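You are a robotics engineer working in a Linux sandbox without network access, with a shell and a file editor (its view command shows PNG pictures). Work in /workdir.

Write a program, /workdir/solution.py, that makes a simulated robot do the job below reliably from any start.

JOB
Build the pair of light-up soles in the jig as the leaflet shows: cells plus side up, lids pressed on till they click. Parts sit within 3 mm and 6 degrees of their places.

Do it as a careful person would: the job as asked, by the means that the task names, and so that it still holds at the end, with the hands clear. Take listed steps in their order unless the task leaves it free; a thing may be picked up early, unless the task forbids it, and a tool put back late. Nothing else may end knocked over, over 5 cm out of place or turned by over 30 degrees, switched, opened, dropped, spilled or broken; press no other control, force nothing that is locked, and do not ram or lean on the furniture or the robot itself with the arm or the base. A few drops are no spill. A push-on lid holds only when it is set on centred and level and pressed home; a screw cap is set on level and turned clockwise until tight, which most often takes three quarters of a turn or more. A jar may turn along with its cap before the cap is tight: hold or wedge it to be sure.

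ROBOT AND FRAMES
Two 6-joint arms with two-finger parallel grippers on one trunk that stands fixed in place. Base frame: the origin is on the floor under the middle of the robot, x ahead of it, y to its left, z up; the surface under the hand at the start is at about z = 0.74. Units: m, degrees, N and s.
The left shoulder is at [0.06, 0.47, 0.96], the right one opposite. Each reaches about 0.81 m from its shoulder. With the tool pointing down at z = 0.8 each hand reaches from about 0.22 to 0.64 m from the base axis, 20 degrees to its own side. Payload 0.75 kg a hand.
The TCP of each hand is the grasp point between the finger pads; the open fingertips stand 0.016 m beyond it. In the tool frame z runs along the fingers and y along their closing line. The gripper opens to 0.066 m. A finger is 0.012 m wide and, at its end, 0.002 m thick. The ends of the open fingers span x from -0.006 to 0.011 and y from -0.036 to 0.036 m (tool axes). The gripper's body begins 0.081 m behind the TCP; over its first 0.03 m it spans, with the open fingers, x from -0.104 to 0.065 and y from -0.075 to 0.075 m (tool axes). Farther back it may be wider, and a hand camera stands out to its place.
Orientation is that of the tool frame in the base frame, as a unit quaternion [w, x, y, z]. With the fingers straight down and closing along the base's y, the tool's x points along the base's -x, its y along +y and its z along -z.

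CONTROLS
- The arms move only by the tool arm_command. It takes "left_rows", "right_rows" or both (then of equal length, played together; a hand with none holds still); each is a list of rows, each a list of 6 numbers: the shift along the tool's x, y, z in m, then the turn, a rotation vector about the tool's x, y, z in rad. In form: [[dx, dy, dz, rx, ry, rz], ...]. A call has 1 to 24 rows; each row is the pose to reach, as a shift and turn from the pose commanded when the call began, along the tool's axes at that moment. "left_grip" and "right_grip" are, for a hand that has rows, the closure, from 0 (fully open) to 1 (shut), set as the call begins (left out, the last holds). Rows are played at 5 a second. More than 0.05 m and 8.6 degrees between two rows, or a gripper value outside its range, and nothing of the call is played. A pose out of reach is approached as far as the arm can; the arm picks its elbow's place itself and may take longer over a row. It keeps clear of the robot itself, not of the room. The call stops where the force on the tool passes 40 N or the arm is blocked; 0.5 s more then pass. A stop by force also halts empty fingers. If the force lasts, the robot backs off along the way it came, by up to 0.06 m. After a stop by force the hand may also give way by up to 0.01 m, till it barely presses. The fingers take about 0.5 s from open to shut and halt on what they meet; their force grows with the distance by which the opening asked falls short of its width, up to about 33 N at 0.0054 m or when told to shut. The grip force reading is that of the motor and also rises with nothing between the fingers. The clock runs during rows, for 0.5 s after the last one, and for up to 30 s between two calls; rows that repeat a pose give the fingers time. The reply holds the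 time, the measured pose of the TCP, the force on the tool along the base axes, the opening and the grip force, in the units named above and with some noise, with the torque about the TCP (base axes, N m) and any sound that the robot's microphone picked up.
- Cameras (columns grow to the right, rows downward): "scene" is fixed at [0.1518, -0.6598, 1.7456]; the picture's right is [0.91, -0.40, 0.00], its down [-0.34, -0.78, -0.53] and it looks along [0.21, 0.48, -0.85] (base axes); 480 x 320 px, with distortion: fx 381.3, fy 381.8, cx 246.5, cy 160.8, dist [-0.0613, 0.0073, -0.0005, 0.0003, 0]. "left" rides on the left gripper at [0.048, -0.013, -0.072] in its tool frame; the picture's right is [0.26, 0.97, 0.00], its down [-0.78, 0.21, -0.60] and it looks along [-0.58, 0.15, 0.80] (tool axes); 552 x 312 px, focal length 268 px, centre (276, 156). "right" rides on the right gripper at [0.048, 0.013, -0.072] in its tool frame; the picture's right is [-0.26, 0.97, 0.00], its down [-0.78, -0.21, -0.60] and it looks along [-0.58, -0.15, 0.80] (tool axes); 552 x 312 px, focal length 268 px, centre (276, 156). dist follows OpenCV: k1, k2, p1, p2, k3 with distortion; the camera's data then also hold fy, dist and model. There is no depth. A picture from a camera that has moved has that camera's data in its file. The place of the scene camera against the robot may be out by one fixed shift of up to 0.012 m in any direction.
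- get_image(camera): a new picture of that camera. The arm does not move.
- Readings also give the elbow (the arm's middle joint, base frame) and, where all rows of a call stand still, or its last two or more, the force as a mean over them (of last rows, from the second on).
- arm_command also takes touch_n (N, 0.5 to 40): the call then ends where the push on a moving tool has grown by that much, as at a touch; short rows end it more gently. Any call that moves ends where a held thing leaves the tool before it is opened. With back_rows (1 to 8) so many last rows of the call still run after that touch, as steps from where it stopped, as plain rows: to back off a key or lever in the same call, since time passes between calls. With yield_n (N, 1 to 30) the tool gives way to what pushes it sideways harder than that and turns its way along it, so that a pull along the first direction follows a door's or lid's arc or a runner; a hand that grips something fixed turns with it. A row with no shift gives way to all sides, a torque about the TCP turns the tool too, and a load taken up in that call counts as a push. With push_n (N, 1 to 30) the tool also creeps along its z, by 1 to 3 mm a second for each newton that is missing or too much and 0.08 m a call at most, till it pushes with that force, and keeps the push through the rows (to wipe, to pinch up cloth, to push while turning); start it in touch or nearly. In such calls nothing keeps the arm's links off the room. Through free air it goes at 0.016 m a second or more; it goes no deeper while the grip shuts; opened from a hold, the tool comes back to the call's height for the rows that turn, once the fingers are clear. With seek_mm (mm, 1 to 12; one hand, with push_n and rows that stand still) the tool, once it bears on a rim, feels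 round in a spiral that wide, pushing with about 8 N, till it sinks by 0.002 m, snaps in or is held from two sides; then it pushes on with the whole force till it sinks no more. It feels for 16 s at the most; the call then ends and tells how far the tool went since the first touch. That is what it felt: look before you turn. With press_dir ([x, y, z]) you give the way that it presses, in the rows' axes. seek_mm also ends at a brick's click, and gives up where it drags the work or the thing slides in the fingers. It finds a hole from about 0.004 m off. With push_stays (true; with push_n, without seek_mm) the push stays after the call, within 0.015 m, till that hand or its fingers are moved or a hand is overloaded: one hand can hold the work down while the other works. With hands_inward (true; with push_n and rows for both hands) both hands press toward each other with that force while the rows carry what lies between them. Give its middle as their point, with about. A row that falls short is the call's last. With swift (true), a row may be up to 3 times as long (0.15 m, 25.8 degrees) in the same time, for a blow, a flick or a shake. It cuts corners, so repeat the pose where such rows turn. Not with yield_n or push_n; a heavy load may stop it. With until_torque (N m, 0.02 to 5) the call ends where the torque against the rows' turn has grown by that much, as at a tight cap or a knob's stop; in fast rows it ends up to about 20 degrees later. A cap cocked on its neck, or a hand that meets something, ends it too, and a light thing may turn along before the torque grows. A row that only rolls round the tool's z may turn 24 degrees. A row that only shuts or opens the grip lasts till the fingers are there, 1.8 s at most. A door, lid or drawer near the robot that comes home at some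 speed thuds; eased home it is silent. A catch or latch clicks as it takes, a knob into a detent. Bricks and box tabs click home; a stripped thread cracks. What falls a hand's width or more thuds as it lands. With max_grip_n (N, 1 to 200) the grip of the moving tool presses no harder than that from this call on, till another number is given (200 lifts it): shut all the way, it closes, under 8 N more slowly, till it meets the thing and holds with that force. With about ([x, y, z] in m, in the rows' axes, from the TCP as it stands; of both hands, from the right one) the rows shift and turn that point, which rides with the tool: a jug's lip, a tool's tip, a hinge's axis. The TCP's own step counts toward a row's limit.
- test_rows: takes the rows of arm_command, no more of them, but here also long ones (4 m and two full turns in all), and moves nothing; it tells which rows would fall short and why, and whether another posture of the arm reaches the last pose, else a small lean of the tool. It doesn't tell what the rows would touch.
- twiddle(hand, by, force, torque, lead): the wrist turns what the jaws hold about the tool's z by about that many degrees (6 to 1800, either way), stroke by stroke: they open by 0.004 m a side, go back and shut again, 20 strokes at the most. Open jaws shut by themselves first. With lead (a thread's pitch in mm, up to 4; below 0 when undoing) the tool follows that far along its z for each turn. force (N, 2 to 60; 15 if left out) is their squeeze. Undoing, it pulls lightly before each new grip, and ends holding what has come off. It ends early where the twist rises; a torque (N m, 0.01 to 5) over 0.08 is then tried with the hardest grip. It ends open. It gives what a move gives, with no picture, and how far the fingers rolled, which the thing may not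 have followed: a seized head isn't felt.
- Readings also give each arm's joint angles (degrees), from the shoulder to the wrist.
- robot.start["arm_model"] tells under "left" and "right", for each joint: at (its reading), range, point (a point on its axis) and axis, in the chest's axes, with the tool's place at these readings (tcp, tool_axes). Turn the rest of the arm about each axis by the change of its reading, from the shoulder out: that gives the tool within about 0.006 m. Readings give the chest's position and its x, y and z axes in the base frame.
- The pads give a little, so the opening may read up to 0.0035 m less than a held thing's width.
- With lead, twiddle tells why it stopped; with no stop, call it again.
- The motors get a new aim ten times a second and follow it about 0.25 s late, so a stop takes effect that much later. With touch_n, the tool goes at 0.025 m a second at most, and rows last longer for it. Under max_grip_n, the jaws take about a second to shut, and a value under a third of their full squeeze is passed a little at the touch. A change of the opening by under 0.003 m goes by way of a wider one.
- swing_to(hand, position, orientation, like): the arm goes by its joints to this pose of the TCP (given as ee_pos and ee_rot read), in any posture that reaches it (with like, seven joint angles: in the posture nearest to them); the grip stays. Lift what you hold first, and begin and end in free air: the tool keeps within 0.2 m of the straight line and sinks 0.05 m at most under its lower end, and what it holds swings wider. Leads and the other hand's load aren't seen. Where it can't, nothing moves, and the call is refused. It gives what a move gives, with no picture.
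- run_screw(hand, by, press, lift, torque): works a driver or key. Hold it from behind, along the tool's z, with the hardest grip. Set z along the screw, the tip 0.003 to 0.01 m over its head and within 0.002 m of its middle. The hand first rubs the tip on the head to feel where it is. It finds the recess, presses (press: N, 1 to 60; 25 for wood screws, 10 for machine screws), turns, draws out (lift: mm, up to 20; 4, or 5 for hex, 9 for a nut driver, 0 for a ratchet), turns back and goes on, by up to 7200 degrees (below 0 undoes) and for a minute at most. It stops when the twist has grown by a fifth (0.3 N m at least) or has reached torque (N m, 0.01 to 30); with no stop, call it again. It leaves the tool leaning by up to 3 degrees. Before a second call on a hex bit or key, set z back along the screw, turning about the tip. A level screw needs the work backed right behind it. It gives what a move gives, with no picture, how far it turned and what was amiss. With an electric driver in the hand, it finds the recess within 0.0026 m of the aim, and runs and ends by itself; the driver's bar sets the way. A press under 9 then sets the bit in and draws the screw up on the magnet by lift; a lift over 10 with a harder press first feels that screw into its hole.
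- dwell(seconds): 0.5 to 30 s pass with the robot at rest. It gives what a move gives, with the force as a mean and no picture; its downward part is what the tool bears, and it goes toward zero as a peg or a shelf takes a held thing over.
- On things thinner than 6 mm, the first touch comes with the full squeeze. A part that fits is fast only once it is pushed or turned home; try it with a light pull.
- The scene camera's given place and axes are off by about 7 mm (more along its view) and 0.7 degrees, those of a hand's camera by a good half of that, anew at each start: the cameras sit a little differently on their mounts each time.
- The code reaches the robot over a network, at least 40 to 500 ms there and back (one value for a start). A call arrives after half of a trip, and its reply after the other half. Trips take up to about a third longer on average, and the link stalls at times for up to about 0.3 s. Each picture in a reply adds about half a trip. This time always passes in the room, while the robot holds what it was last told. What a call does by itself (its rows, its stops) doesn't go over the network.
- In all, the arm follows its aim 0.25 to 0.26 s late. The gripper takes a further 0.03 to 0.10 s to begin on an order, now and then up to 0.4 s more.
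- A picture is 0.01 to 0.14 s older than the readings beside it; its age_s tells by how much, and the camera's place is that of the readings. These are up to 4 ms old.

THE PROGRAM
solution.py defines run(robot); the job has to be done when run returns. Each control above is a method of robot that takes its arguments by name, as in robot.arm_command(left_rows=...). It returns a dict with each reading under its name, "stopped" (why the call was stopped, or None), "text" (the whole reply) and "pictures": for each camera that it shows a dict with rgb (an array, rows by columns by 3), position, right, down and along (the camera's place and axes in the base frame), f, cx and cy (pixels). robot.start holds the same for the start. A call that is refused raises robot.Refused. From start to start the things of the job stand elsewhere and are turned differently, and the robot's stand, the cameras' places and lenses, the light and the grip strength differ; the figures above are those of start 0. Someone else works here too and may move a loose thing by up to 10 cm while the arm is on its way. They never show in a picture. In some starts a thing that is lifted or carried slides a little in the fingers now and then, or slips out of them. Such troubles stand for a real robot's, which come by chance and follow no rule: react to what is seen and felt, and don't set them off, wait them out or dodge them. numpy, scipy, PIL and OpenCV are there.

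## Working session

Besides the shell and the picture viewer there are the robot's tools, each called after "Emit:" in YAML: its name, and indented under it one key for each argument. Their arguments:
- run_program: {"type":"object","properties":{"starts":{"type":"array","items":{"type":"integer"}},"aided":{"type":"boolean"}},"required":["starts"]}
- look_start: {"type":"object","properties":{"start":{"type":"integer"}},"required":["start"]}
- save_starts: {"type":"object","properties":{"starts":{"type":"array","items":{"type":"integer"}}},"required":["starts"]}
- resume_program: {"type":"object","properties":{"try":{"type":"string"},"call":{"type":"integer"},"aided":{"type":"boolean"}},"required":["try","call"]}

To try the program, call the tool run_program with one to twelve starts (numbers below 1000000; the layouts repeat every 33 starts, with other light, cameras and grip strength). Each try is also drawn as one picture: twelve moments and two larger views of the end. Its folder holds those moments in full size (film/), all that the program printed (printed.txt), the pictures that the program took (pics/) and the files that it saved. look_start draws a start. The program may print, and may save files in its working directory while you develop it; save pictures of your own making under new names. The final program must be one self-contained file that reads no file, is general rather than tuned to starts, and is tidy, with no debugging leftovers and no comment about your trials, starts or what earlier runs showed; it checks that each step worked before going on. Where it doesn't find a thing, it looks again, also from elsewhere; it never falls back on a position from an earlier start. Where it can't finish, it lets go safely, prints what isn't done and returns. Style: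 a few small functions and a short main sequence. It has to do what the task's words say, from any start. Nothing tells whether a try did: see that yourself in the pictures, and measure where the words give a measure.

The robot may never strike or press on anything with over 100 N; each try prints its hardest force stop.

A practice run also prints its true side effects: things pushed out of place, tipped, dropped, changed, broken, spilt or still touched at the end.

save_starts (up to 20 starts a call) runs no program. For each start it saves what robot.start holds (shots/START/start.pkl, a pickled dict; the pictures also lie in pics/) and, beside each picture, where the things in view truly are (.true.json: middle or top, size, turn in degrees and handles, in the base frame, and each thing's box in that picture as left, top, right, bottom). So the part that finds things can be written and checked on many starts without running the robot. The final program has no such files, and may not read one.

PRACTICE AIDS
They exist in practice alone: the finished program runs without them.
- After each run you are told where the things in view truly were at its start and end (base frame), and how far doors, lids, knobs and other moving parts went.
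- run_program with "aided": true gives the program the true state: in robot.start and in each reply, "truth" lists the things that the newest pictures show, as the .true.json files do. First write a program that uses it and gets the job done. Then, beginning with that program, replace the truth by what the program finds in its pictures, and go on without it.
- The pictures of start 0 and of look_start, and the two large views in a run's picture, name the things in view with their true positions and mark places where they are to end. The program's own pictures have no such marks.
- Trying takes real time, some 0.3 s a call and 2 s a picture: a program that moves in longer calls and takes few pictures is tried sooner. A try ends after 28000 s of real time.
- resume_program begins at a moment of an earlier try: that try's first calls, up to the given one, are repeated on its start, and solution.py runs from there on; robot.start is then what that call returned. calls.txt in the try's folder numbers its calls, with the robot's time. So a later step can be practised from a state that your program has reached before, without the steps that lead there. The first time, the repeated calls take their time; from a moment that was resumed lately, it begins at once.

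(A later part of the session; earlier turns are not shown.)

```bash
cd /workdir; wc -l dev/src/*.py; cat dev/src/a_base.py dev/src/b_see.py
```

```text
  236 dev/src/a_base.py
  227 dev/src/b_see.py
  214 dev/src/c_world.py
  241 dev/src/d_plan.py
  183 dev/src/e_arm.py
  510 dev/src/f_job.py
 1611 total
"""Builds the pair of light-up soles in the jig.

The hand cameras find the parts by their outlines, and the same pictures calibrate the arms.
Lengths are in mm, angles in radians unless named degrees, poses are 4 x 4 matrices.
"""
from collections import namedtuple
from contextlib import suppress
from functools import cache

import cv2
import numpy as np
from scipy.interpolate import CubicSpline
from scipy.ndimage import gaussian_filter1d
from scipy.spatial import cKDTree
from scipy.spatial.transform import Rotation

TABLE = 740.0
X, Y, Z = np.eye(3)
norm, rad = np.linalg.norm, np.radians


class Trouble(Exception):
    """A step that can't be carried through."""


class Lost(Exception):
    """A part is not where it was taken to be."""


# ---------------------------------------------------------------- poses

def pose(shift=(0, 0, 0), turn=(0, 0, 0)):
    shift, turn = np.broadcast_arrays(np.array(shift, float), np.array(turn, float))
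    T = np.zeros(shift.shape[:-1] + (4, 4))
    T[..., :3, :3] = Rotation.from_rotvec(turn.reshape(-1, 3).copy()).as_matrix().reshape(T[..., :3, :3].shape)
    T[..., :3, 3], T[..., 3, 3] = shift, 1
    return T


def spin(axis, angle):
    return pose(turn=np.multiply.outer(angle, axis))


def inv(T):
    return np.linalg.inv(T)


def twist(T):
    return np.r_[T[:3, 3], Rotation.from_matrix(T[:3, :3]).as_rotvec()]


def untwist(d):
    return pose(d[:3], d[3:])


def carry(T, points):
    return points @ np.swapaxes(T[..., :3, :3], -1, -2) + T[..., None, :3, 3]


def adjoint(T):
    """Takes a small twist in the frame T to the frame in which T is given."""
    R = T[:3, :3]
    return np.block([[R, np.cross(T[:3, 3], R.T).T], [0 * R, R]])


def yaw_of(T):
    return np.arctan2(T[1, 0], T[0, 0])


def level(T, z):
    return pose((T[0, 3], T[1, 3], z), yaw_of(T) * Z)


def raised(T, height):
    return pose(np.multiply.outer(height, Z)) @ T


def at_height(curve, z):
    return np.c_[curve, np.broadcast_to(z, len(curve))]


# ---------------------------------------------------------------- the parts' drawings

def normals(curve):
    t = np.roll(curve, -1, 0) - np.roll(curve, 1, 0)
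    return np.c_[t[:, 1], -t[:, 0]] / np.maximum(norm(t, axis=1), 1e-9)[:, None]


def evenly(curve, step=1.5):
    ring = np.vstack([curve, curve[:1]])
    s = np.r_[0, np.cumsum(norm(np.diff(ring, axis=0), axis=1))]
    at = np.linspace(0, s[-1], max(8, int(s[-1] / step)), endpoint=False)
    return np.c_[np.interp(at, s, ring[:, 0]), np.interp(at, s, ring[:, 1])]


def spline(knots, step=1.5):
    ring = np.array(knots + knots[:1])
    s = np.r_[0, np.cumsum(norm(np.diff(ring, axis=0), axis=1))]
    return evenly(CubicSpline(s, ring, bc_type="periodic")(np.linspace(0, s[-1], 900, endpoint=False)), step)


def rounded(width, length, radius, step=1.5):
    a = (np.arange(120) + 0.5) * np.pi / 60
    way = np.c_[np.cos(a), np.sin(a)]
    return evenly(radius * way + np.sign(way) * [width / 2 - radius, length / 2 - radius], step)


def circle(diameter):
    return rounded(diameter, diameter, diameter / 2)


def grown(curve, by):
    return curve + by * normals(curve)


# Outlines of the left sole: x to the right, y toward the toe.
SOLE = spline([(-11.8, 88.2), (-27, 69.1), (-35.5, 30.9), (-29.1, -23.6), (-26.9, -57.3), (-20.2, -83.7), (-15.3, -88.6),
               (17.1, -88), (26.8, -60.9), (26.6, -21.9), (28.3, -1.7), (32.7, 19.1), (22.6, 83.3), (12.2, 91.9)], 3)
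POCKETS = {
    "toe cushion": ((-0.1, 68.2), spline([(24.8, -6.6), (25, -3.3), (24.3, -1), (7.7, 18.1), (-8.9, 13.8), (-20.2, -0.3),
                                          (-24.6, -11.1), (-25.1, -14), (-23, -17.7), (-19.3, -18.4), (-17.2, -18),
                                          (20.1, -9.7), (22, -9.1)])),
    "ball cushion": ((-0.3, 30.4), spline([(25.8, 17.4), (22.7, 19), (19.9, 18.7), (9.1, 16.3), (-20.3, 9.7), (-25.9, 7.2),
                                           (-27.1, 1.9), (-27.2, -1.6), (-26.6, -12.1), (-24.9, -17.6), (-21.9, -18.9),
                                           (-18.7, -18.5), (20.9, -9.7), (23.1, -9), (25.1, -7.3), (26.1, -3.7),
                                           (27.2, 11.9)])),
    "shank": ((0.3, -13), rounded(17.6, 41.4, 4.1)),
    "heel light": ((0.45, -59), rounded(32.3, 38.3, 4.9)),
}
JIG_POCKET = np.array([-52.2, -0.25])
GAP = 0.8
LETTERS = {1: [[(-2.9, 4.6), (-2.9, -4.3), (3.4, -4.3)]],
           -1: [[(-3, -4.3), (-3, 3.8), (1.5, 3.8), (2.9, 1.9), (1.5, -0.3), (-3, -0.3)], [(0.3, -0.3), (3, -4.3)]]}

PLUS = [[(-4.5, 0), (4.5, 0)], [(0, -4.5), (0, 4.5)]]


class Shape:
    """A part as a prism, with the edges that a camera sees. The tint grows from the surroundings to the part."""

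    def __init__(self, rim, height, tint, holes=(), foot=0.0, side=1):
        def mirrored(curve):
            return (curve * [side, 1])[::side]

        self.rim, self.height, self.tint, self.foot = mirrored(rim), height, np.array(tint, float), foot
        self.holes, self.dark = [mirrored(hole) for hole in holes], max(tint) < 0
        edges = [(self.rim, height, 1, 0), (self.rim, foot, 1, 1)] + [(hole, height, -1, 2) for hole in self.holes]
        self.points = np.vstack([at_height(curve, z) for curve, z, _, _ in edges])
        self.normals = np.vstack([at_height(sign * normals(curve), 0) for curve, _, sign, _ in edges])
        self.group = np.concatenate([np.full(len(curve), group) for curve, _, _, group in edges])
        self.hull = self.points[self.group < 2][::3]
        self.radius = norm(self.rim, axis=1).max()
        self.step = norm(self.rim[1] - self.rim[0])


def drawings(side):
    inlay = {kind: grown(curve, -GAP) for kind, (_, curve) in POCKETS.items()}
    tray = grown(SOLE, 4.74) + JIG_POCKET
    parts = {
        "jig": (rounded(223.5, 229.5, 0.3, 4), 12.8, (1, 0.3, 0), [tray, (tray * [-1, 1])[::-1]]),
        "outsole": (grown(SOLE, 3.74), 14, (1, 0, -0.8), [grown(SOLE, 0.83)]),
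        "midsole": (SOLE, 18.05, (1, 1, 1), [curve + at for at, curve in POCKETS.values()]),
        "toe cushion": (inlay["toe cushion"], 9, (1, 1, -2)),
        "ball cushion": (inlay["ball cushion"], 9, (-1.3, 0, 1)),
        "shank": (inlay["shank"], 5.5, (-1, -1, -1)),
        "heel light": (grown(inlay["heel light"], 0.1), 16.5, (-1, 2, -0.8), [circle(21.55)]),
        "lid": (circle(25.3), 9.2, (2, -1, -1), (), 3.8),
        "cell": (circle(19.8), 3.1, (0, 0, 0)),
        "cell rest": (circle(39.3), 3.3, (0, 0, 0)),
    }
    return {kind: Shape(*args, side=side) for kind, args in parts.items()}


SHAPES = {side: drawings(side) for side in (1, -1)}
HANDED = ("outsole", "midsole", "toe cushion", "ball cushion")
REST_HEIGHT = 16.0

# ---------------------------------------------------------------- the arm and its hand

UPPER, FORE, WRIST, CRANK = 305.8, 300.0, 199.7, rad(11.22)
# The joints' ranges for planning, and for commands.
LOW, HIGH = rad([-170, -100, 27, -168, 12, -168]), rad([170, 69, 170, 168, 121, 168])
ENDS = rad([[-174, -103, 15, -174, 2, -174], [174, 69.8, 177, 174, 125.5, 174]])
OPEN = 66.0
# A finger's outline at its tip: x, distance outward from the pad's edge, z.
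FINGER_EDGE = np.array([(13.8, 14.3, -12.6), (8.3, 0.3, 16.7), (-1.7, -0.1, 15.7), (-11.9, 2.7, -12.6)])
FINGER_PIECES = [np.array([(8.3, 0.3, 16.7), (-1.7, -0.1, 15.7), (18, 24, -33), (18, 4.5, -33), (-26, 6.5, -52)]),
                 np.array([(x, y, z) for x, z in ((18, -29), (23, -36), (24, -45), (-20, -45)) for y in (4.5, 27)] +
                          [(x, y, z) for x, z in ((17, -62), (-30, -80)) for y in (7, 45)])]


def finger(points, sign, width):
    return np.c_[points[:, 0], sign * (width / 2 + points[:, 1]), points[:, 2]]


def shoulder(side):
    return np.array([60, 470 * side, 960.0])


def forward(side, q):
    q = np.moveaxis(q, -1, 0)
    T = pose(shoulder(side)) @ spin(Z, q[0]) @ spin(Y, q[1] + CRANK) @ pose(UPPER * Z) @ spin(Y, q[2] - CRANK)
    return T @ pose(FORE * Z) @ spin(Z, q[3]) @ spin(Y, q[4]) @ spin(Z, q[5]) @ pose(WRIST * Z)


def inverse(side, T):
    w = T[..., :3, 3] - WRIST * T[..., :3, 2] - shoulder(side)
    d = np.minimum(norm(w, axis=-1), UPPER + FORE - 0.01)
    heading = np.arctan2(w[..., 1], w[..., 0])
    upper = np.arctan2(norm(w[..., :2], axis=-1), w[..., 2])
    upper = upper - np.arccos(np.clip((UPPER ** 2 + d * d - FORE ** 2) / (2 * UPPER * d), -1, 1))
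    bend = np.arccos(np.clip((d * d - UPPER ** 2 - FORE ** 2) / (2 * UPPER * FORE), -1, 1))
    M = spin(Y, -upper - bend) @ spin(Z, -heading) @ T
    return np.stack([heading, upper - CRANK, bend + CRANK, np.arctan2(M[..., 1, 2], M[..., 0, 2]),
                     np.arccos(np.clip(M[..., 2, 2], -1, 1)), np.arctan2(M[..., 2, 1], -M[..., 2, 0])], -1)


def joint_margin(q):
    return np.minimum(q - LOW, HIGH - q).min(-1)


def picture_pose(picture):
    T = pose(1000 * np.array(picture["position"]))
    T[:3, :3] = Rotation.from_matrix(np.array([picture[k] for k in ("right", "down", "along")]).T).as_matrix()
    return T


def tool_pose(reply, name):
    w, x, y, z = reply[name + "_ee_rot"]
    return pose(1000 * np.array(reply[name + "_ee_pos"]), Rotation.from_quat([x, y, z, w]).as_rotvec())


def given_mount(side):
    right, along = np.array([0.257 * side, 0.9665, 0]), np.array([-0.576, 0.153 * side, 0.803])
    return picture_pose(dict(position=(0.048, -0.013 * side, -0.072), right=right, down=np.cross(along, right), along=along))


# ---------------------------------------------------------------- pictures

MAT = np.array([115.0, 133.0, 148.0])
# How much the lower edge of a part's wall counts: a seat hides it and shadows blur it.
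IN_SEAT, ON_MAT, IN_AIR = 0.0, 0.3, 1.0


class View:
    """One picture of a hand camera, white-balanced on the mat, with the fingers masked."""

    def __init__(self, picture, mount, width):
        self.f, self.centre = picture["f"], np.array([picture["cx"], picture["cy"]]) - 0.5
        self.rgb = np.array(picture["rgb"], np.float32)
        self.size = np.array(self.rgb.shape[1::-1])
        self.camera, self.arm = None, None
        self.fingers = self.mask([carry(inv(mount), finger(piece, sign, width))
                                  for sign in (1, -1) for piece in FINGER_PIECES], 4)
        soft = cv2.GaussianBlur(self.rgb, (0, 0), 1) + 8
        chroma = np.log(soft / MAT)
        like_mat = (np.ptp(chroma, axis=2) < 0.17) & (abs(chroma[..., 1]) < 0.5) & ~self.fingers
        gain = (MAT + 8) / np.median(soft[like_mat], axis=0) if like_mat.mean() > 0.1 else np.ones(3)
        self.rgb *= np.float32(gain)
        soft *= np.float32(gain)
        self.light = soft[..., 1]
        self.red, self.blue = np.log(soft[..., 0] / self.light), np.log(soft[..., 2] / self.light)
        self.grey = (abs(self.red) < 0.13) & (abs(self.blue) < 0.12) & (self.blue - self.red < 0.12)
        self.mat = (abs(self.red + 0.16) < 0.1) & (abs(self.blue - 0.11) < 0.08) & ~self.grey & ~self.fingers

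    def pixels(self, points):
        return self.f * points[..., :2] / np.maximum(points[..., 2:], 3) + self.centre

    def on_plane(self, pixels, z):
        rays = np.c_[(pixels - self.centre) / self.f, np.ones(len(pixels))] @ self.camera[:3, :3].T
        return self.camera[:2, 3] + rays[:, :2] * ((z - self.camera[2, 3]) / np.minimum(rays[:, 2], -1e-3))[:, None]

    def mask(self, bodies, margin):
        mask = np.zeros(self.rgb.shape[:2], np.uint8)
        for points in bodies:
            if points[:, 2].min() > -25:
                cv2.fillConvexPoly(mask, cv2.convexHull(self.pixels(points).round().astype(np.int32)), 1)
        return cv2.dilate(mask, np.ones((2 * margin + 1,) * 2, np.uint8)) > 0

    def shows(self, pixels, hidden):
        at = np.clip(pixels, 0, self.size - 1).round().astype(int)
        return ((pixels > 3) & (pixels < self.size - 4)).all(-1) & ~hidden[at[..., 1], at[..., 0]]

    def sample(self, pixels):
        return cv2.remap(self.rgb, np.float32(pixels), None, cv2.INTER_CUBIC, borderMode=cv2.BORDER_REPLICATE)

    def edges(self, pixels, across, tint, reach):
        """Offsets along `across` to the nearest strong fall of the tint, and how strong that is."""
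        steps = np.arange(-reach - 1.5, reach + 1.6, 0.5)
        line, along = pixels[:, None] + steps[:, None] * across[:, None], across[:, None, ::-1] * [1, -1]
        colours = sum(self.sample(line + k * along) for k in (-1, 0, 1)) / 3
        fall = (colours[:, :-4] - colours[:, 4:] + colours[:, 1:-3] - colours[:, 3:-1]) / 3
        strength = norm(fall, axis=2) * (fall @ tint >= 0)
        middle = strength[:, 1:-1]
        peaks = np.sqrt(middle) * (middle >= strength[:, :-2]) * (middle > strength[:, 2:])
        best = (peaks * np.exp(-(steps[3:-3] / reach) ** 2)).argmax(1)
        a, b, c = (strength[np.arange(len(best)), best + k] for k in range(3))
        shift = np.clip(0.25 * (a - c) / np.minimum(a - 2 * b + c, -1e-6), -0.5, 0.5)
        return steps[3:-3][best] + shift, b * (peaks.max(1) > 0)

    def patches(self, kind):
        """Masks of the pixels that have the colour of this kind of part."""
        red, blue, light, grey = self.red, self.blue, self.light, self.grey
        return {
            "jig": lambda: [grey & (light < 105), grey & (light < 135)],
            "outsole": lambda: [(red > 0.3) & (blue < -0.25 * red)],
            "midsole": lambda: [grey & (light > 170), grey & (light > 205)],
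            "toe cushion": lambda: [(blue < -0.35) & (abs(red - 0.1) < 0.2)],
            "ball cushion": lambda: [(blue - red > 0.47) & (blue > 0.14)],
            "shank": lambda: [(grey & (light < 130)) | (light < 60)],
            "heel light": lambda: [(red < -0.05) & (blue < -0.02) & (red + blue < -0.17)],
            "lid": lambda: [(red > 0.22) & (blue > -0.3 * red)],
            "cell": lambda: [grey],
            "cell rest": lambda: [grey],
        }[kind]()


def edge_rows(view, shape, M, hidden, foot, reach):
    """Follows a shape's edges, with the shape at M in the camera's frame.

    Returns for each point how it moves with the pose, how far off it is found, how strongly, and two weights.
    """
    points, outward = carry(M, shape.points), shape.normals @ M[:3, :3].T
    pixels = view.pixels(points)
    facing = -np.sum(points * outward, 1) / norm(points, axis=1)
    wall = facing * (shape.height - shape.foot) * view.f / points[:, 2].clip(3)
    walled = wall > (0 if foot == IN_AIR else 1 if shape.dark else 3)
    brink = 0 if shape.dark else 0.3 * (wall > 3) if foot == IN_AIR else 1
    worth = np.choose(shape.group, [np.where(walled, brink, 1), foot * walled, 1])
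    use = view.shows(pixels, hidden) & (points[:, 2] > 30) & (worth > 0)
    if use.sum() < 6:
        return np.zeros((0, 7)), *np.zeros((4, 0))
    points, outward, pixels, wall, group = (a[use] for a in (points, outward, pixels, wall, shape.group))
    along = view.pixels(points + 0.1 * np.cross(M[:3, 2], outward)) - pixels
    across = along[:, ::-1] * [-1, 1] / norm(along, axis=1)[:, None]
    offset, strength = view.edges(pixels, across, shape.tint, reach)
    if foot == IN_AIR:
        strength *= (group != 0) | (wall < 3) | (offset < 0.6 * wall)
    slope = np.c_[across, -np.sum(across * points[:, :2], 1) / points[:, 2]] * view.f / points[:, 2:] @ M[:3, :3]
    J = np.c_[slope, np.cross(shape.points[use], slope), np.ones(len(slope))]
    return J, offset, strength, worth[use], np.minimum(1, 2.5 * shape.step * norm(along, axis=1))


def fit(looks, shape, T, spread, start=None, foot=ON_MAT, reaches=(6, 4, 2.5, 2)):
    """Fits a shape's edges to pictures, each given as (view, camera's pose, hidden pixels).

    The pose T and its covariance `spread` are what is known. Returns the twist from T to the fitted pose, its
    covariance, the share of the edge points that were found and their number.
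    """
    known = inv(np.pad(spread, (0, 1)) + np.diag([1e-4] * 3 + [1e-9] * 3 + [(0.3 * len(looks)) ** 2]))
    d = np.zeros(7) if start is None else np.r_[twist(inv(T) @ start), 0]
    for reach in reaches:
        rows = [edge_rows(view, shape, inv(camera) @ T @ untwist(d[:6]), hidden, foot, reach)
                for view, camera, hidden in looks]
        J, offset, strength, worth, density = map(np.concatenate, zip(*rows))
        if len(J) < 12:
            return d[:6], spread, 0.0, 0
        trust = np.clip((strength - 2) / 10, 0, 1) * worth * density
        step = np.r_[np.zeros(6), d[6]]
        for scale in (0.7, 0.4, 0.3, 0.3):
            weight = trust / (1 + ((offset - J @ step) / (scale * reach)) ** 2) ** 2 / (0.4 * reach) ** 2
            H = known + J.T @ (J * weight[:, None])
            step = np.linalg.solve(H, J.T @ (weight * offset) - known @ np.r_[d[:6], 0])
        d = np.r_[twist(untwist(d[:6]) @ untwist(step[:6])), step[6]]
    found = np.exp(-((offset - J @ step) / 0.9) ** 2) * (strength > 4)
    return d[:6], inv(H)[:6, :6], np.average(found, weights=worth), len(found)


def blobs(view, kind, z):
    """Outlines, laid on the plane where they belong, of the patches that have a part's colour and size."""
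    shape = SHAPES[1][kind]
    area = cv2.contourArea(np.float32((shape.holes[0] if kind == "jig" else shape.rim)))
    masks = [cv2.morphologyEx(np.uint8(m & ~view.fingers), cv2.MORPH_OPEN, np.ones((3, 3), np.uint8)) for m in view.patches(kind)]
    near_fingers = cv2.dilate(np.uint8(view.fingers), np.ones((5, 5), np.uint8)) > 0
    for contour in [c for mask in masks for c in cv2.findContours(mask, cv2.RETR_CCOMP, cv2.CHAIN_APPROX_NONE)[0]]:
        if len(contour) < 24 or cv2.contourArea(contour, oriented=True) > 0:
            continue
        pixels = gaussian_filter1d(contour[:, 0].astype(float), 1.5, axis=0, mode="wrap")
        top = view.on_plane(pixels, z + shape.height)
        toward = view.camera[:2, 3] - top
        steep = norm(toward, axis=1).max() < 1.7 * (view.camera[2, 3] - z)
        if steep and 0.35 < cv2.contourArea(np.float32(top)) / area < 2.8:
            outward = normals(top)
            if kind not in ("jig", "midsole"):
                near = np.sum(outward * toward, 1) > 0
                top[near] = view.on_plane(pixels[near], z + shape.foot)
            use = np.flatnonzero(view.shows(pixels, near_fingers))
            around = (pixels - 5 * normals(pixels))[use]
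            on_mat = kind == "jig" or z > TABLE + 1 or np.sum(view.shows(around, ~view.mat)) > 0.5 * len(use)
            if len(use) > 0.55 * len(pixels) and on_mat:
                use = use[::max(1, len(use) // 50)]
                yield top[use] @ [1, 1j], outward[use] @ [1, 1j]


def alignments(rim, points, outward, count):
    """The best ways (misfit, place, yaw) to lay an outline on points, which are given as complex numbers."""
    tree, model, model_out = cKDTree(rim), rim @ [1, 1j], normals(rim) @ [1, 1j]
    slack = 1.5 + np.ptp(rim) / 45

    def nearest(place, turn):
        local = (points - place[:, None]) / turn[:, None]
        gaps, index = tree.query(np.stack([local.real, local.imag], -1))
        return np.minimum(gaps / slack / 2, 1).mean(1), model[index], 1 / (1 + (gaps / slack) ** 2)

    seeds = np.arange(3) * len(points) // 3
    turn = (outward[seeds, None] / model_out[::2]).ravel()
    place = (points[seeds, None] - turn.reshape(3, -1) * model[::2]).ravel()
    for keep in (30, 30, 20, 20, 14, 14, 14, 14, 14, 14):
        misfit, near, weight = nearest(place, turn)
        best = np.argsort(misfit)[:keep]
        misfit, near, weight = misfit[best], near[best], weight[best] / weight[best].sum(1)[:, None]
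        here, there = weight @ points, np.sum(weight * near, 1)
        turn = np.exp(1j * np.angle(np.sum(weight * (points - here[:, None]) * np.conj(near - there[:, None]), 1)))
        place = here - turn * there
    found = []
    for m, p, t in zip(misfit, place, turn):
        if m < 0.55 and all(abs(t - np.exp(1j * yaw)) > 0.4 for _, _, yaw in found):
            found.append((m, p, np.angle(t)))
    return found[:count]


def coloured(view, kind, shape, T):
    """The share of a ring just inside a part's outline that has the part's colour."""
    ring = grown(shape.holes[0], -8) if kind == "jig" else grown(shape.rim, -1.6)
    pixels = view.pixels(carry(inv(view.camera) @ T, at_height(ring, shape.height)))
    other = view.fingers | ~np.any(view.patches(kind), axis=0)
    return view.shows(pixels, other).sum() / max(1, view.shows(pixels, view.fingers).sum())


def mark_match(view, M, shape, strokes):
    """How well dark strokes show in the middle of a part's top."""
    grid = np.stack(np.meshgrid(*[np.arange(-7.5, 7.6, 0.5)] * 2), -1).reshape(-1, 2)
    patch = view.sample(view.pixels(carry(M, at_height(grid, shape.height))).reshape(31, 31, 2)).sum(2)
    mark = np.zeros((25, 25), np.uint8)
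    cv2.polylines(mark, [np.int32(np.round((np.array(s) * 2 + 12) * 8)) for s in strokes], False, 255, 2, cv2.LINE_AA, 3)
    return cv2.matchTemplate(-patch, cv2.GaussianBlur(np.float32(mark), (0, 0), 1), cv2.TM_CCOEFF_NORMED).max()


def fit_mount(views, mount, width):
    """Where the camera truly sits, from the outline of the open fingers in pictures with differing backgrounds."""
    view = views[0]
    view.rgb = np.max([v.rgb for v in views], axis=0)
    grey = cv2.GaussianBlur(view.rgb.mean(2).clip(50, 100), (0, 0), 1.5)
    ends = np.array([finger(FINGER_EDGE, sign, width) for sign in (1, -1)])
    ways = np.repeat(np.diff(ends, axis=1).reshape(-1, 3), 12, 0)
    points = np.repeat(ends[:, :3].reshape(-1, 3), 12, 0) + np.tile(np.linspace(0.12, 0.88, 12), 6)[:, None] * ways
    points, ways = carry(inv(mount), points), ways @ mount[:3, :3]
    along = view.pixels(points + 0.01 * ways) - view.pixels(points)
    across = along[:, ::-1] * [-1, 1] * np.repeat([1, -1], 36)[:, None] / norm(along, axis=1)[:, None]
    shifts = np.mgrid[-10:10.1:0.8, -10:10.1:0.8, -24:24.1:1.5].reshape(3, -1).T
    pixels = view.pixels(points + shifts[:, None])
    outside, inside = (cv2.remap(grey, np.float32(pixels + k * across), None, cv2.INTER_LINEAR) for k in (2.5, -2.5))
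    M = pose(shifts[np.argmax((outside - inside).sum(1))])
    known = np.diag(1 / np.r_[8, 8, 8, rad([0.3, 0.3, 0.3])] ** 2)
    for reach in (4, 3, 2, 2):
        P = carry(M, points)
        offset, strength = view.edges(view.pixels(P), across, -np.ones(3), reach)
        slope = np.c_[across, -np.sum(across * P[:, :2], 1) / P[:, 2]] * view.f / P[:, 2:]
        J, weight = np.c_[slope, np.cross(P, slope)], (strength > 6) / (1 + (3 * offset / reach) ** 2)
        M = untwist(np.linalg.solve(known + J.T @ (J * weight[:, None]), J.T @ (weight * offset) - known @ twist(M))) @ M
    fit_mount.quality = np.mean((abs(offset) < 0.7) & (strength > 6))  #DEV
    return mount @ inv(M)
```

```bash
cd /workdir; cat dev/src/c_world.py
```

```text
# ---------------------------------------------------------------- what is known of the room and the arms

# An arm's errors: the joints' offsets, the tool's, and a part that holds only near one pose.
LOCAL_DOUBT = np.r_[0.4, 0.4, 0.4, rad([0.1, 0.1, 0.1])]
ARM_DOUBT = np.r_[rad([1, 0.5, 1.3, 2.2, 2.5, 2.6]), 0.6, 0.6, 1, rad([0.35, 0.35, 0.2]), LOCAL_DOUBT]
ARM_DRIFT = np.r_[rad([0.01, 0.01, 0.02, 0.03, 0.03, 0.03]), np.zeros(6)]
LYING = np.r_[40, 40, 0.15, 0.002, 0.002, 0.5]
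TURNS = {"shank": (0, 180), "heel light": (0, 180)} | dict.fromkeys(("cell", "cell rest", "lid"), range(0, 360, 10))


class Thing:
    def __init__(self, kind, side):
        self.kind, self.side, self.T = kind, side, None
        self.slot, self.score, self.askew, self.tried = None, 0.0, False, []
        self.seat, self.local, self.fitted = None, None, False

    @property
    def shape(self):
        return SHAPES[self.side][self.kind]

    @property
    def top(self):
        return (self.T @ pose(self.shape.height * Z))[:3, 3]

    @property
    def goal(self):
        return self.seat.T @ self.local

    @property
    def depth(self):
        """How far the part goes into its seat."""
        return self.seat.shape.height - self.local[2, 3]

    def proud(self, T):
        """How far the highest point of the part's foot is from home, with the part at T."""
        return carry(inv(self.goal) @ T, at_height(self.shape.rim, 0))[:, 2].max()

    def astray(self, T):
        """How far the part lies to the side of its place, with the part at T."""
        return norm((inv(self.goal) @ T)[:2, 3])

    def covers(self, T, margin=5):
        """Whether a place lies within the thing's outline."""
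        return cv2.pointPolygonTest(np.float32(self.shape.rim), (inv(self.T) @ T)[:2, 3], True) > -margin

    def stack(self):
        return [self] + (self.seat.stack() if self.seat else [])

    def alike(self, T):
        """The poses in which the part looks the same as in T."""
        return T @ spin(Z, rad(np.array(TURNS.get(self.kind, (0,)), float)))

    def nearest(self, T):
        return max(self.alike(T), key=lambda M: M[:3, 0] @ self.T[:3, 0])


class World:
    """A Kalman filter over the arms' reading errors and the things' poses."""

    def __init__(self):
        self.errors = np.zeros(36)
        self.P = np.diag(np.r_[ARM_DOUBT, ARM_DOUBT] ** 2)
        self.things, self.clicks, self.last = [], 0, {1: np.zeros(6), -1: np.zeros(6)}

    @staticmethod
    def slots(side):
        return np.arange(18) + (0 if side > 0 else 18)

    def hand(self, side, q, errors=None):
        e = self.errors[self.slots(side)] if errors is None else errors
        return forward(side, q + e[..., :6]) @ pose(e[..., 6:9] + e[..., 12:15], e[..., 9:12] + e[..., 15:])

    def joints(self, side, T):
        e = self.errors[self.slots(side)]
        return inverse(side, T @ inv(untwist(e[6:12] + e[12:]))) - e[:6]

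    def all(self, kind):
        return [t for t in self.things if t.kind == kind]

    def put(self, thing, T, doubt=LYING):
        """Enters a thing, or forgets all that was known of its place."""
        if thing.slot is None:
            thing.slot, self.P = len(self.P) + np.arange(6), np.pad(self.P, (0, 6))
        if thing not in self.things:
            self.things.append(thing)
        thing.T = T
        self.P[thing.slot], self.P[:, thing.slot] = 0, 0
        self.P[thing.slot, thing.slot] = doubt ** 2

    def loosen(self, thing, by):
        self.P[thing.slot, thing.slot] += np.r_[by, by, 0, 0, 0, by / thing.shape.radius] ** 2

    def begin(self, view, arm, q):
        """Makes this the newest picture."""
        slots = self.slots(arm.side)
        kept = np.ones(len(self.P))
        kept[slots[12:]] = 0.8 * np.exp(-norm(q - self.last[arm.side]) / rad(15))
        self.errors *= kept[:36]
        self.P *= np.outer(kept, kept)
        self.P[slots, slots] += np.r_[ARM_DRIFT ** 2, (1 - kept[slots[12:]] ** 2) * LOCAL_DOUBT ** 2]
        hands = self.hand(arm.side, q, self.errors[slots] + 1e-4 * np.eye(19, 18))
        view.slopes = np.array([twist(inv(hands[-1]) @ T) for T in hands[:-1]]).T / 1e-4
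        view.arm, view.q, self.last[arm.side] = arm, q, q
        self.locate(view)

    def locate(self, view):
        view.hand = self.hand(view.arm.side, view.q)
        view.camera = view.hand @ view.arm.mount

    def slopes(self, view, T, slot=None):
        """How the pose at which the camera sees a thing changes with the filter's state."""
        H = np.zeros((6, len(self.P)))
        H[:, self.slots(view.arm.side)] = -adjoint(inv(T) @ view.hand) @ view.slopes
        if slot is not None:
            H[:, slot] = np.eye(6)
        return H

    def trial(self, view, shape, T, doubt, **options):
        """Fits a shape near the pose T without learning from it. Returns the pose, the share found and the count."""
        H = self.slopes(view, T)
        spread = H @ self.P @ H.T + np.diag(doubt ** 2)
        d, _, share, count = fit([(view, view.camera, view.fingers)], shape, T, spread, **options)
        return T @ untwist(d), share, count

    def hidden(self, view, thing, T):
        """What the fingers, their load, the things at least as high as this one and the rim of its seat hide."""
        seen, top = inv(view.camera), T[2, 3] + thing.shape.height
        bodies = [carry(seen @ t.T, t.shape.hull) for t in self.things * (not thing.askew)
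                  if t not in thing.stack() and t is not view.arm.load and t.top[2] > top - 5 and t.kind != "jig"
                  and norm(t.top - T[:3, 3]) < t.shape.radius + thing.shape.radius + 30]
        if view.arm.load:
            bodies.append(carry(inv(view.arm.mount) @ view.arm.hold, view.arm.load.shape.hull))
        hidden = view.fingers | view.mask(bodies, 3)
        if thing.seat and top < thing.seat.top[2] - 0.8:
            opening = at_height(grown(thing.shape.rim, GAP - 0.4), thing.depth)
            hidden |= ~view.mask([carry(seen @ thing.goal, opening)], 0)
        return hidden

    def observe(self, view, thing, start=None, enough=0.4, **options):
        """Learns from a thing's edges in the newest picture. Tells whether it was seen where it could be."""
        H = self.slopes(view, thing.T, thing.slot)
        spread = H @ self.P @ H.T
        blur = view.f * np.sqrt(np.trace(spread[:3, :3])) / norm(thing.top - view.camera[:3, 3])
        options.setdefault("reaches", np.geomspace(np.clip(3 * blur, 4, 15), 2, 4 + 2 * (blur > 2.5)))
        options.setdefault("foot", IN_SEAT if thing.seat or thing.askew else ON_MAT)
        start = thing.T if start is None else start
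        d, after, share, count = fit([(view, view.camera, self.hidden(view, thing, start))], thing.shape, thing.T,
                                     spread, start, **options)
        surprise = d @ np.linalg.solve(spread, d)
        view.notes = getattr(view, "notes", "") + f" {thing.kind}:{share:.2f}/{count}/{surprise:.0f}" * (count > 0)  #DEV
        if share < 0.55 or count < enough * min(150, len(thing.shape.rim)) or surprise > 40:
            return False
        gain = self.P @ H.T @ inv(spread)
        change = gain @ d
        self.P -= gain @ (spread - after) @ gain.T
        self.P = (self.P + self.P.T) / 2
        self.errors += change[:36]
        for t in self.things:
            t.T = t.T @ untwist(change[t.slot])
        self.locate(view)
        return True

    def sightings(self, view, kind, z=TABLE, doubt=LYING):
        """The parts of a kind that lie at about this height in the picture, as (score, side, pose)."""
        taken = []
        for points, outward in list(blobs(view, kind, z)):
            options = []
            if any(abs(points.mean() - at) < 0.5 * SHAPES[1][kind].radius for at in taken):
                continue
            for side in (1, -1) if kind in HANDED + ("jig",) else (1,):
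                shape = SHAPES[side][kind]
                count = 2 if kind in HANDED else 1
                options += [(m, side, p, yaw) for m, p, yaw in
                            alignments(shape.holes[0] if kind == "jig" else shape.rim, points, outward, count)]
            found = []
            for misfit, side, place, yaw in sorted(options, key=lambda o: o[0]):
                if misfit < min(o[0] for o in options) + 0.12:
                    side = 1 if kind == "jig" else side
                    shape = SHAPES[side][kind]
                    T, score, count = self.trial(view, shape, pose((place.real, place.imag, z), yaw * Z), doubt,
                                                 reaches=(8, 6, 4, 2.5, 2))
                    if score > 0.55 and count > 0.5 * len(shape.rim) and coloured(view, kind, shape, T) > 0.7:
                        if "cushion" in kind:
                            score += mark_match(view, inv(view.camera) @ T, shape, LETTERS[side])
                        found.append((score, side, T))
            if found:
                best = max(found, key=lambda f: f[0])
                taken += [best[2][:2, 3] @ [1, 1j]] * int(best[0] > 0.75)
                yield best

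    def notice(self, view, kind, z=TABLE):
        """Enters the loose parts of a kind that the picture shows. Returns them."""
        seen = []
        for score, side, T in list(self.sightings(view, kind, z)):
            others = (self.all("cell rest") + self.all("heel light") + self.all("midsole")) * (kind in ("shank", "cell"))
            others += self.all("jig") * (kind != "jig")
            if any(t.covers(T) for t in others):
                continue
            near = [t for t in self.all(kind) if not t.seat and t is not view.arm.load
                    and norm(t.T[:2, 3] - T[:2, 3]) < 20 + t.shape.radius]
            thing = min(near, key=lambda t: norm(t.T[:2, 3] - T[:2, 3])) if near else Thing(kind, side)
            if thing in seen:
                continue
            T = thing.nearest(T) if near else T
            if not (near and side == thing.side and self.observe(view, thing, T, reaches=(3, 2))):
                if score < thing.score - 0.15:
                    continue
                thing.side, thing.score = side, score
                self.put(thing, level(T, z))
                self.observe(view, thing, T, reaches=(3, 2))
            thing.score = max(thing.score, score)
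            seen.append(thing)
        return seen
```

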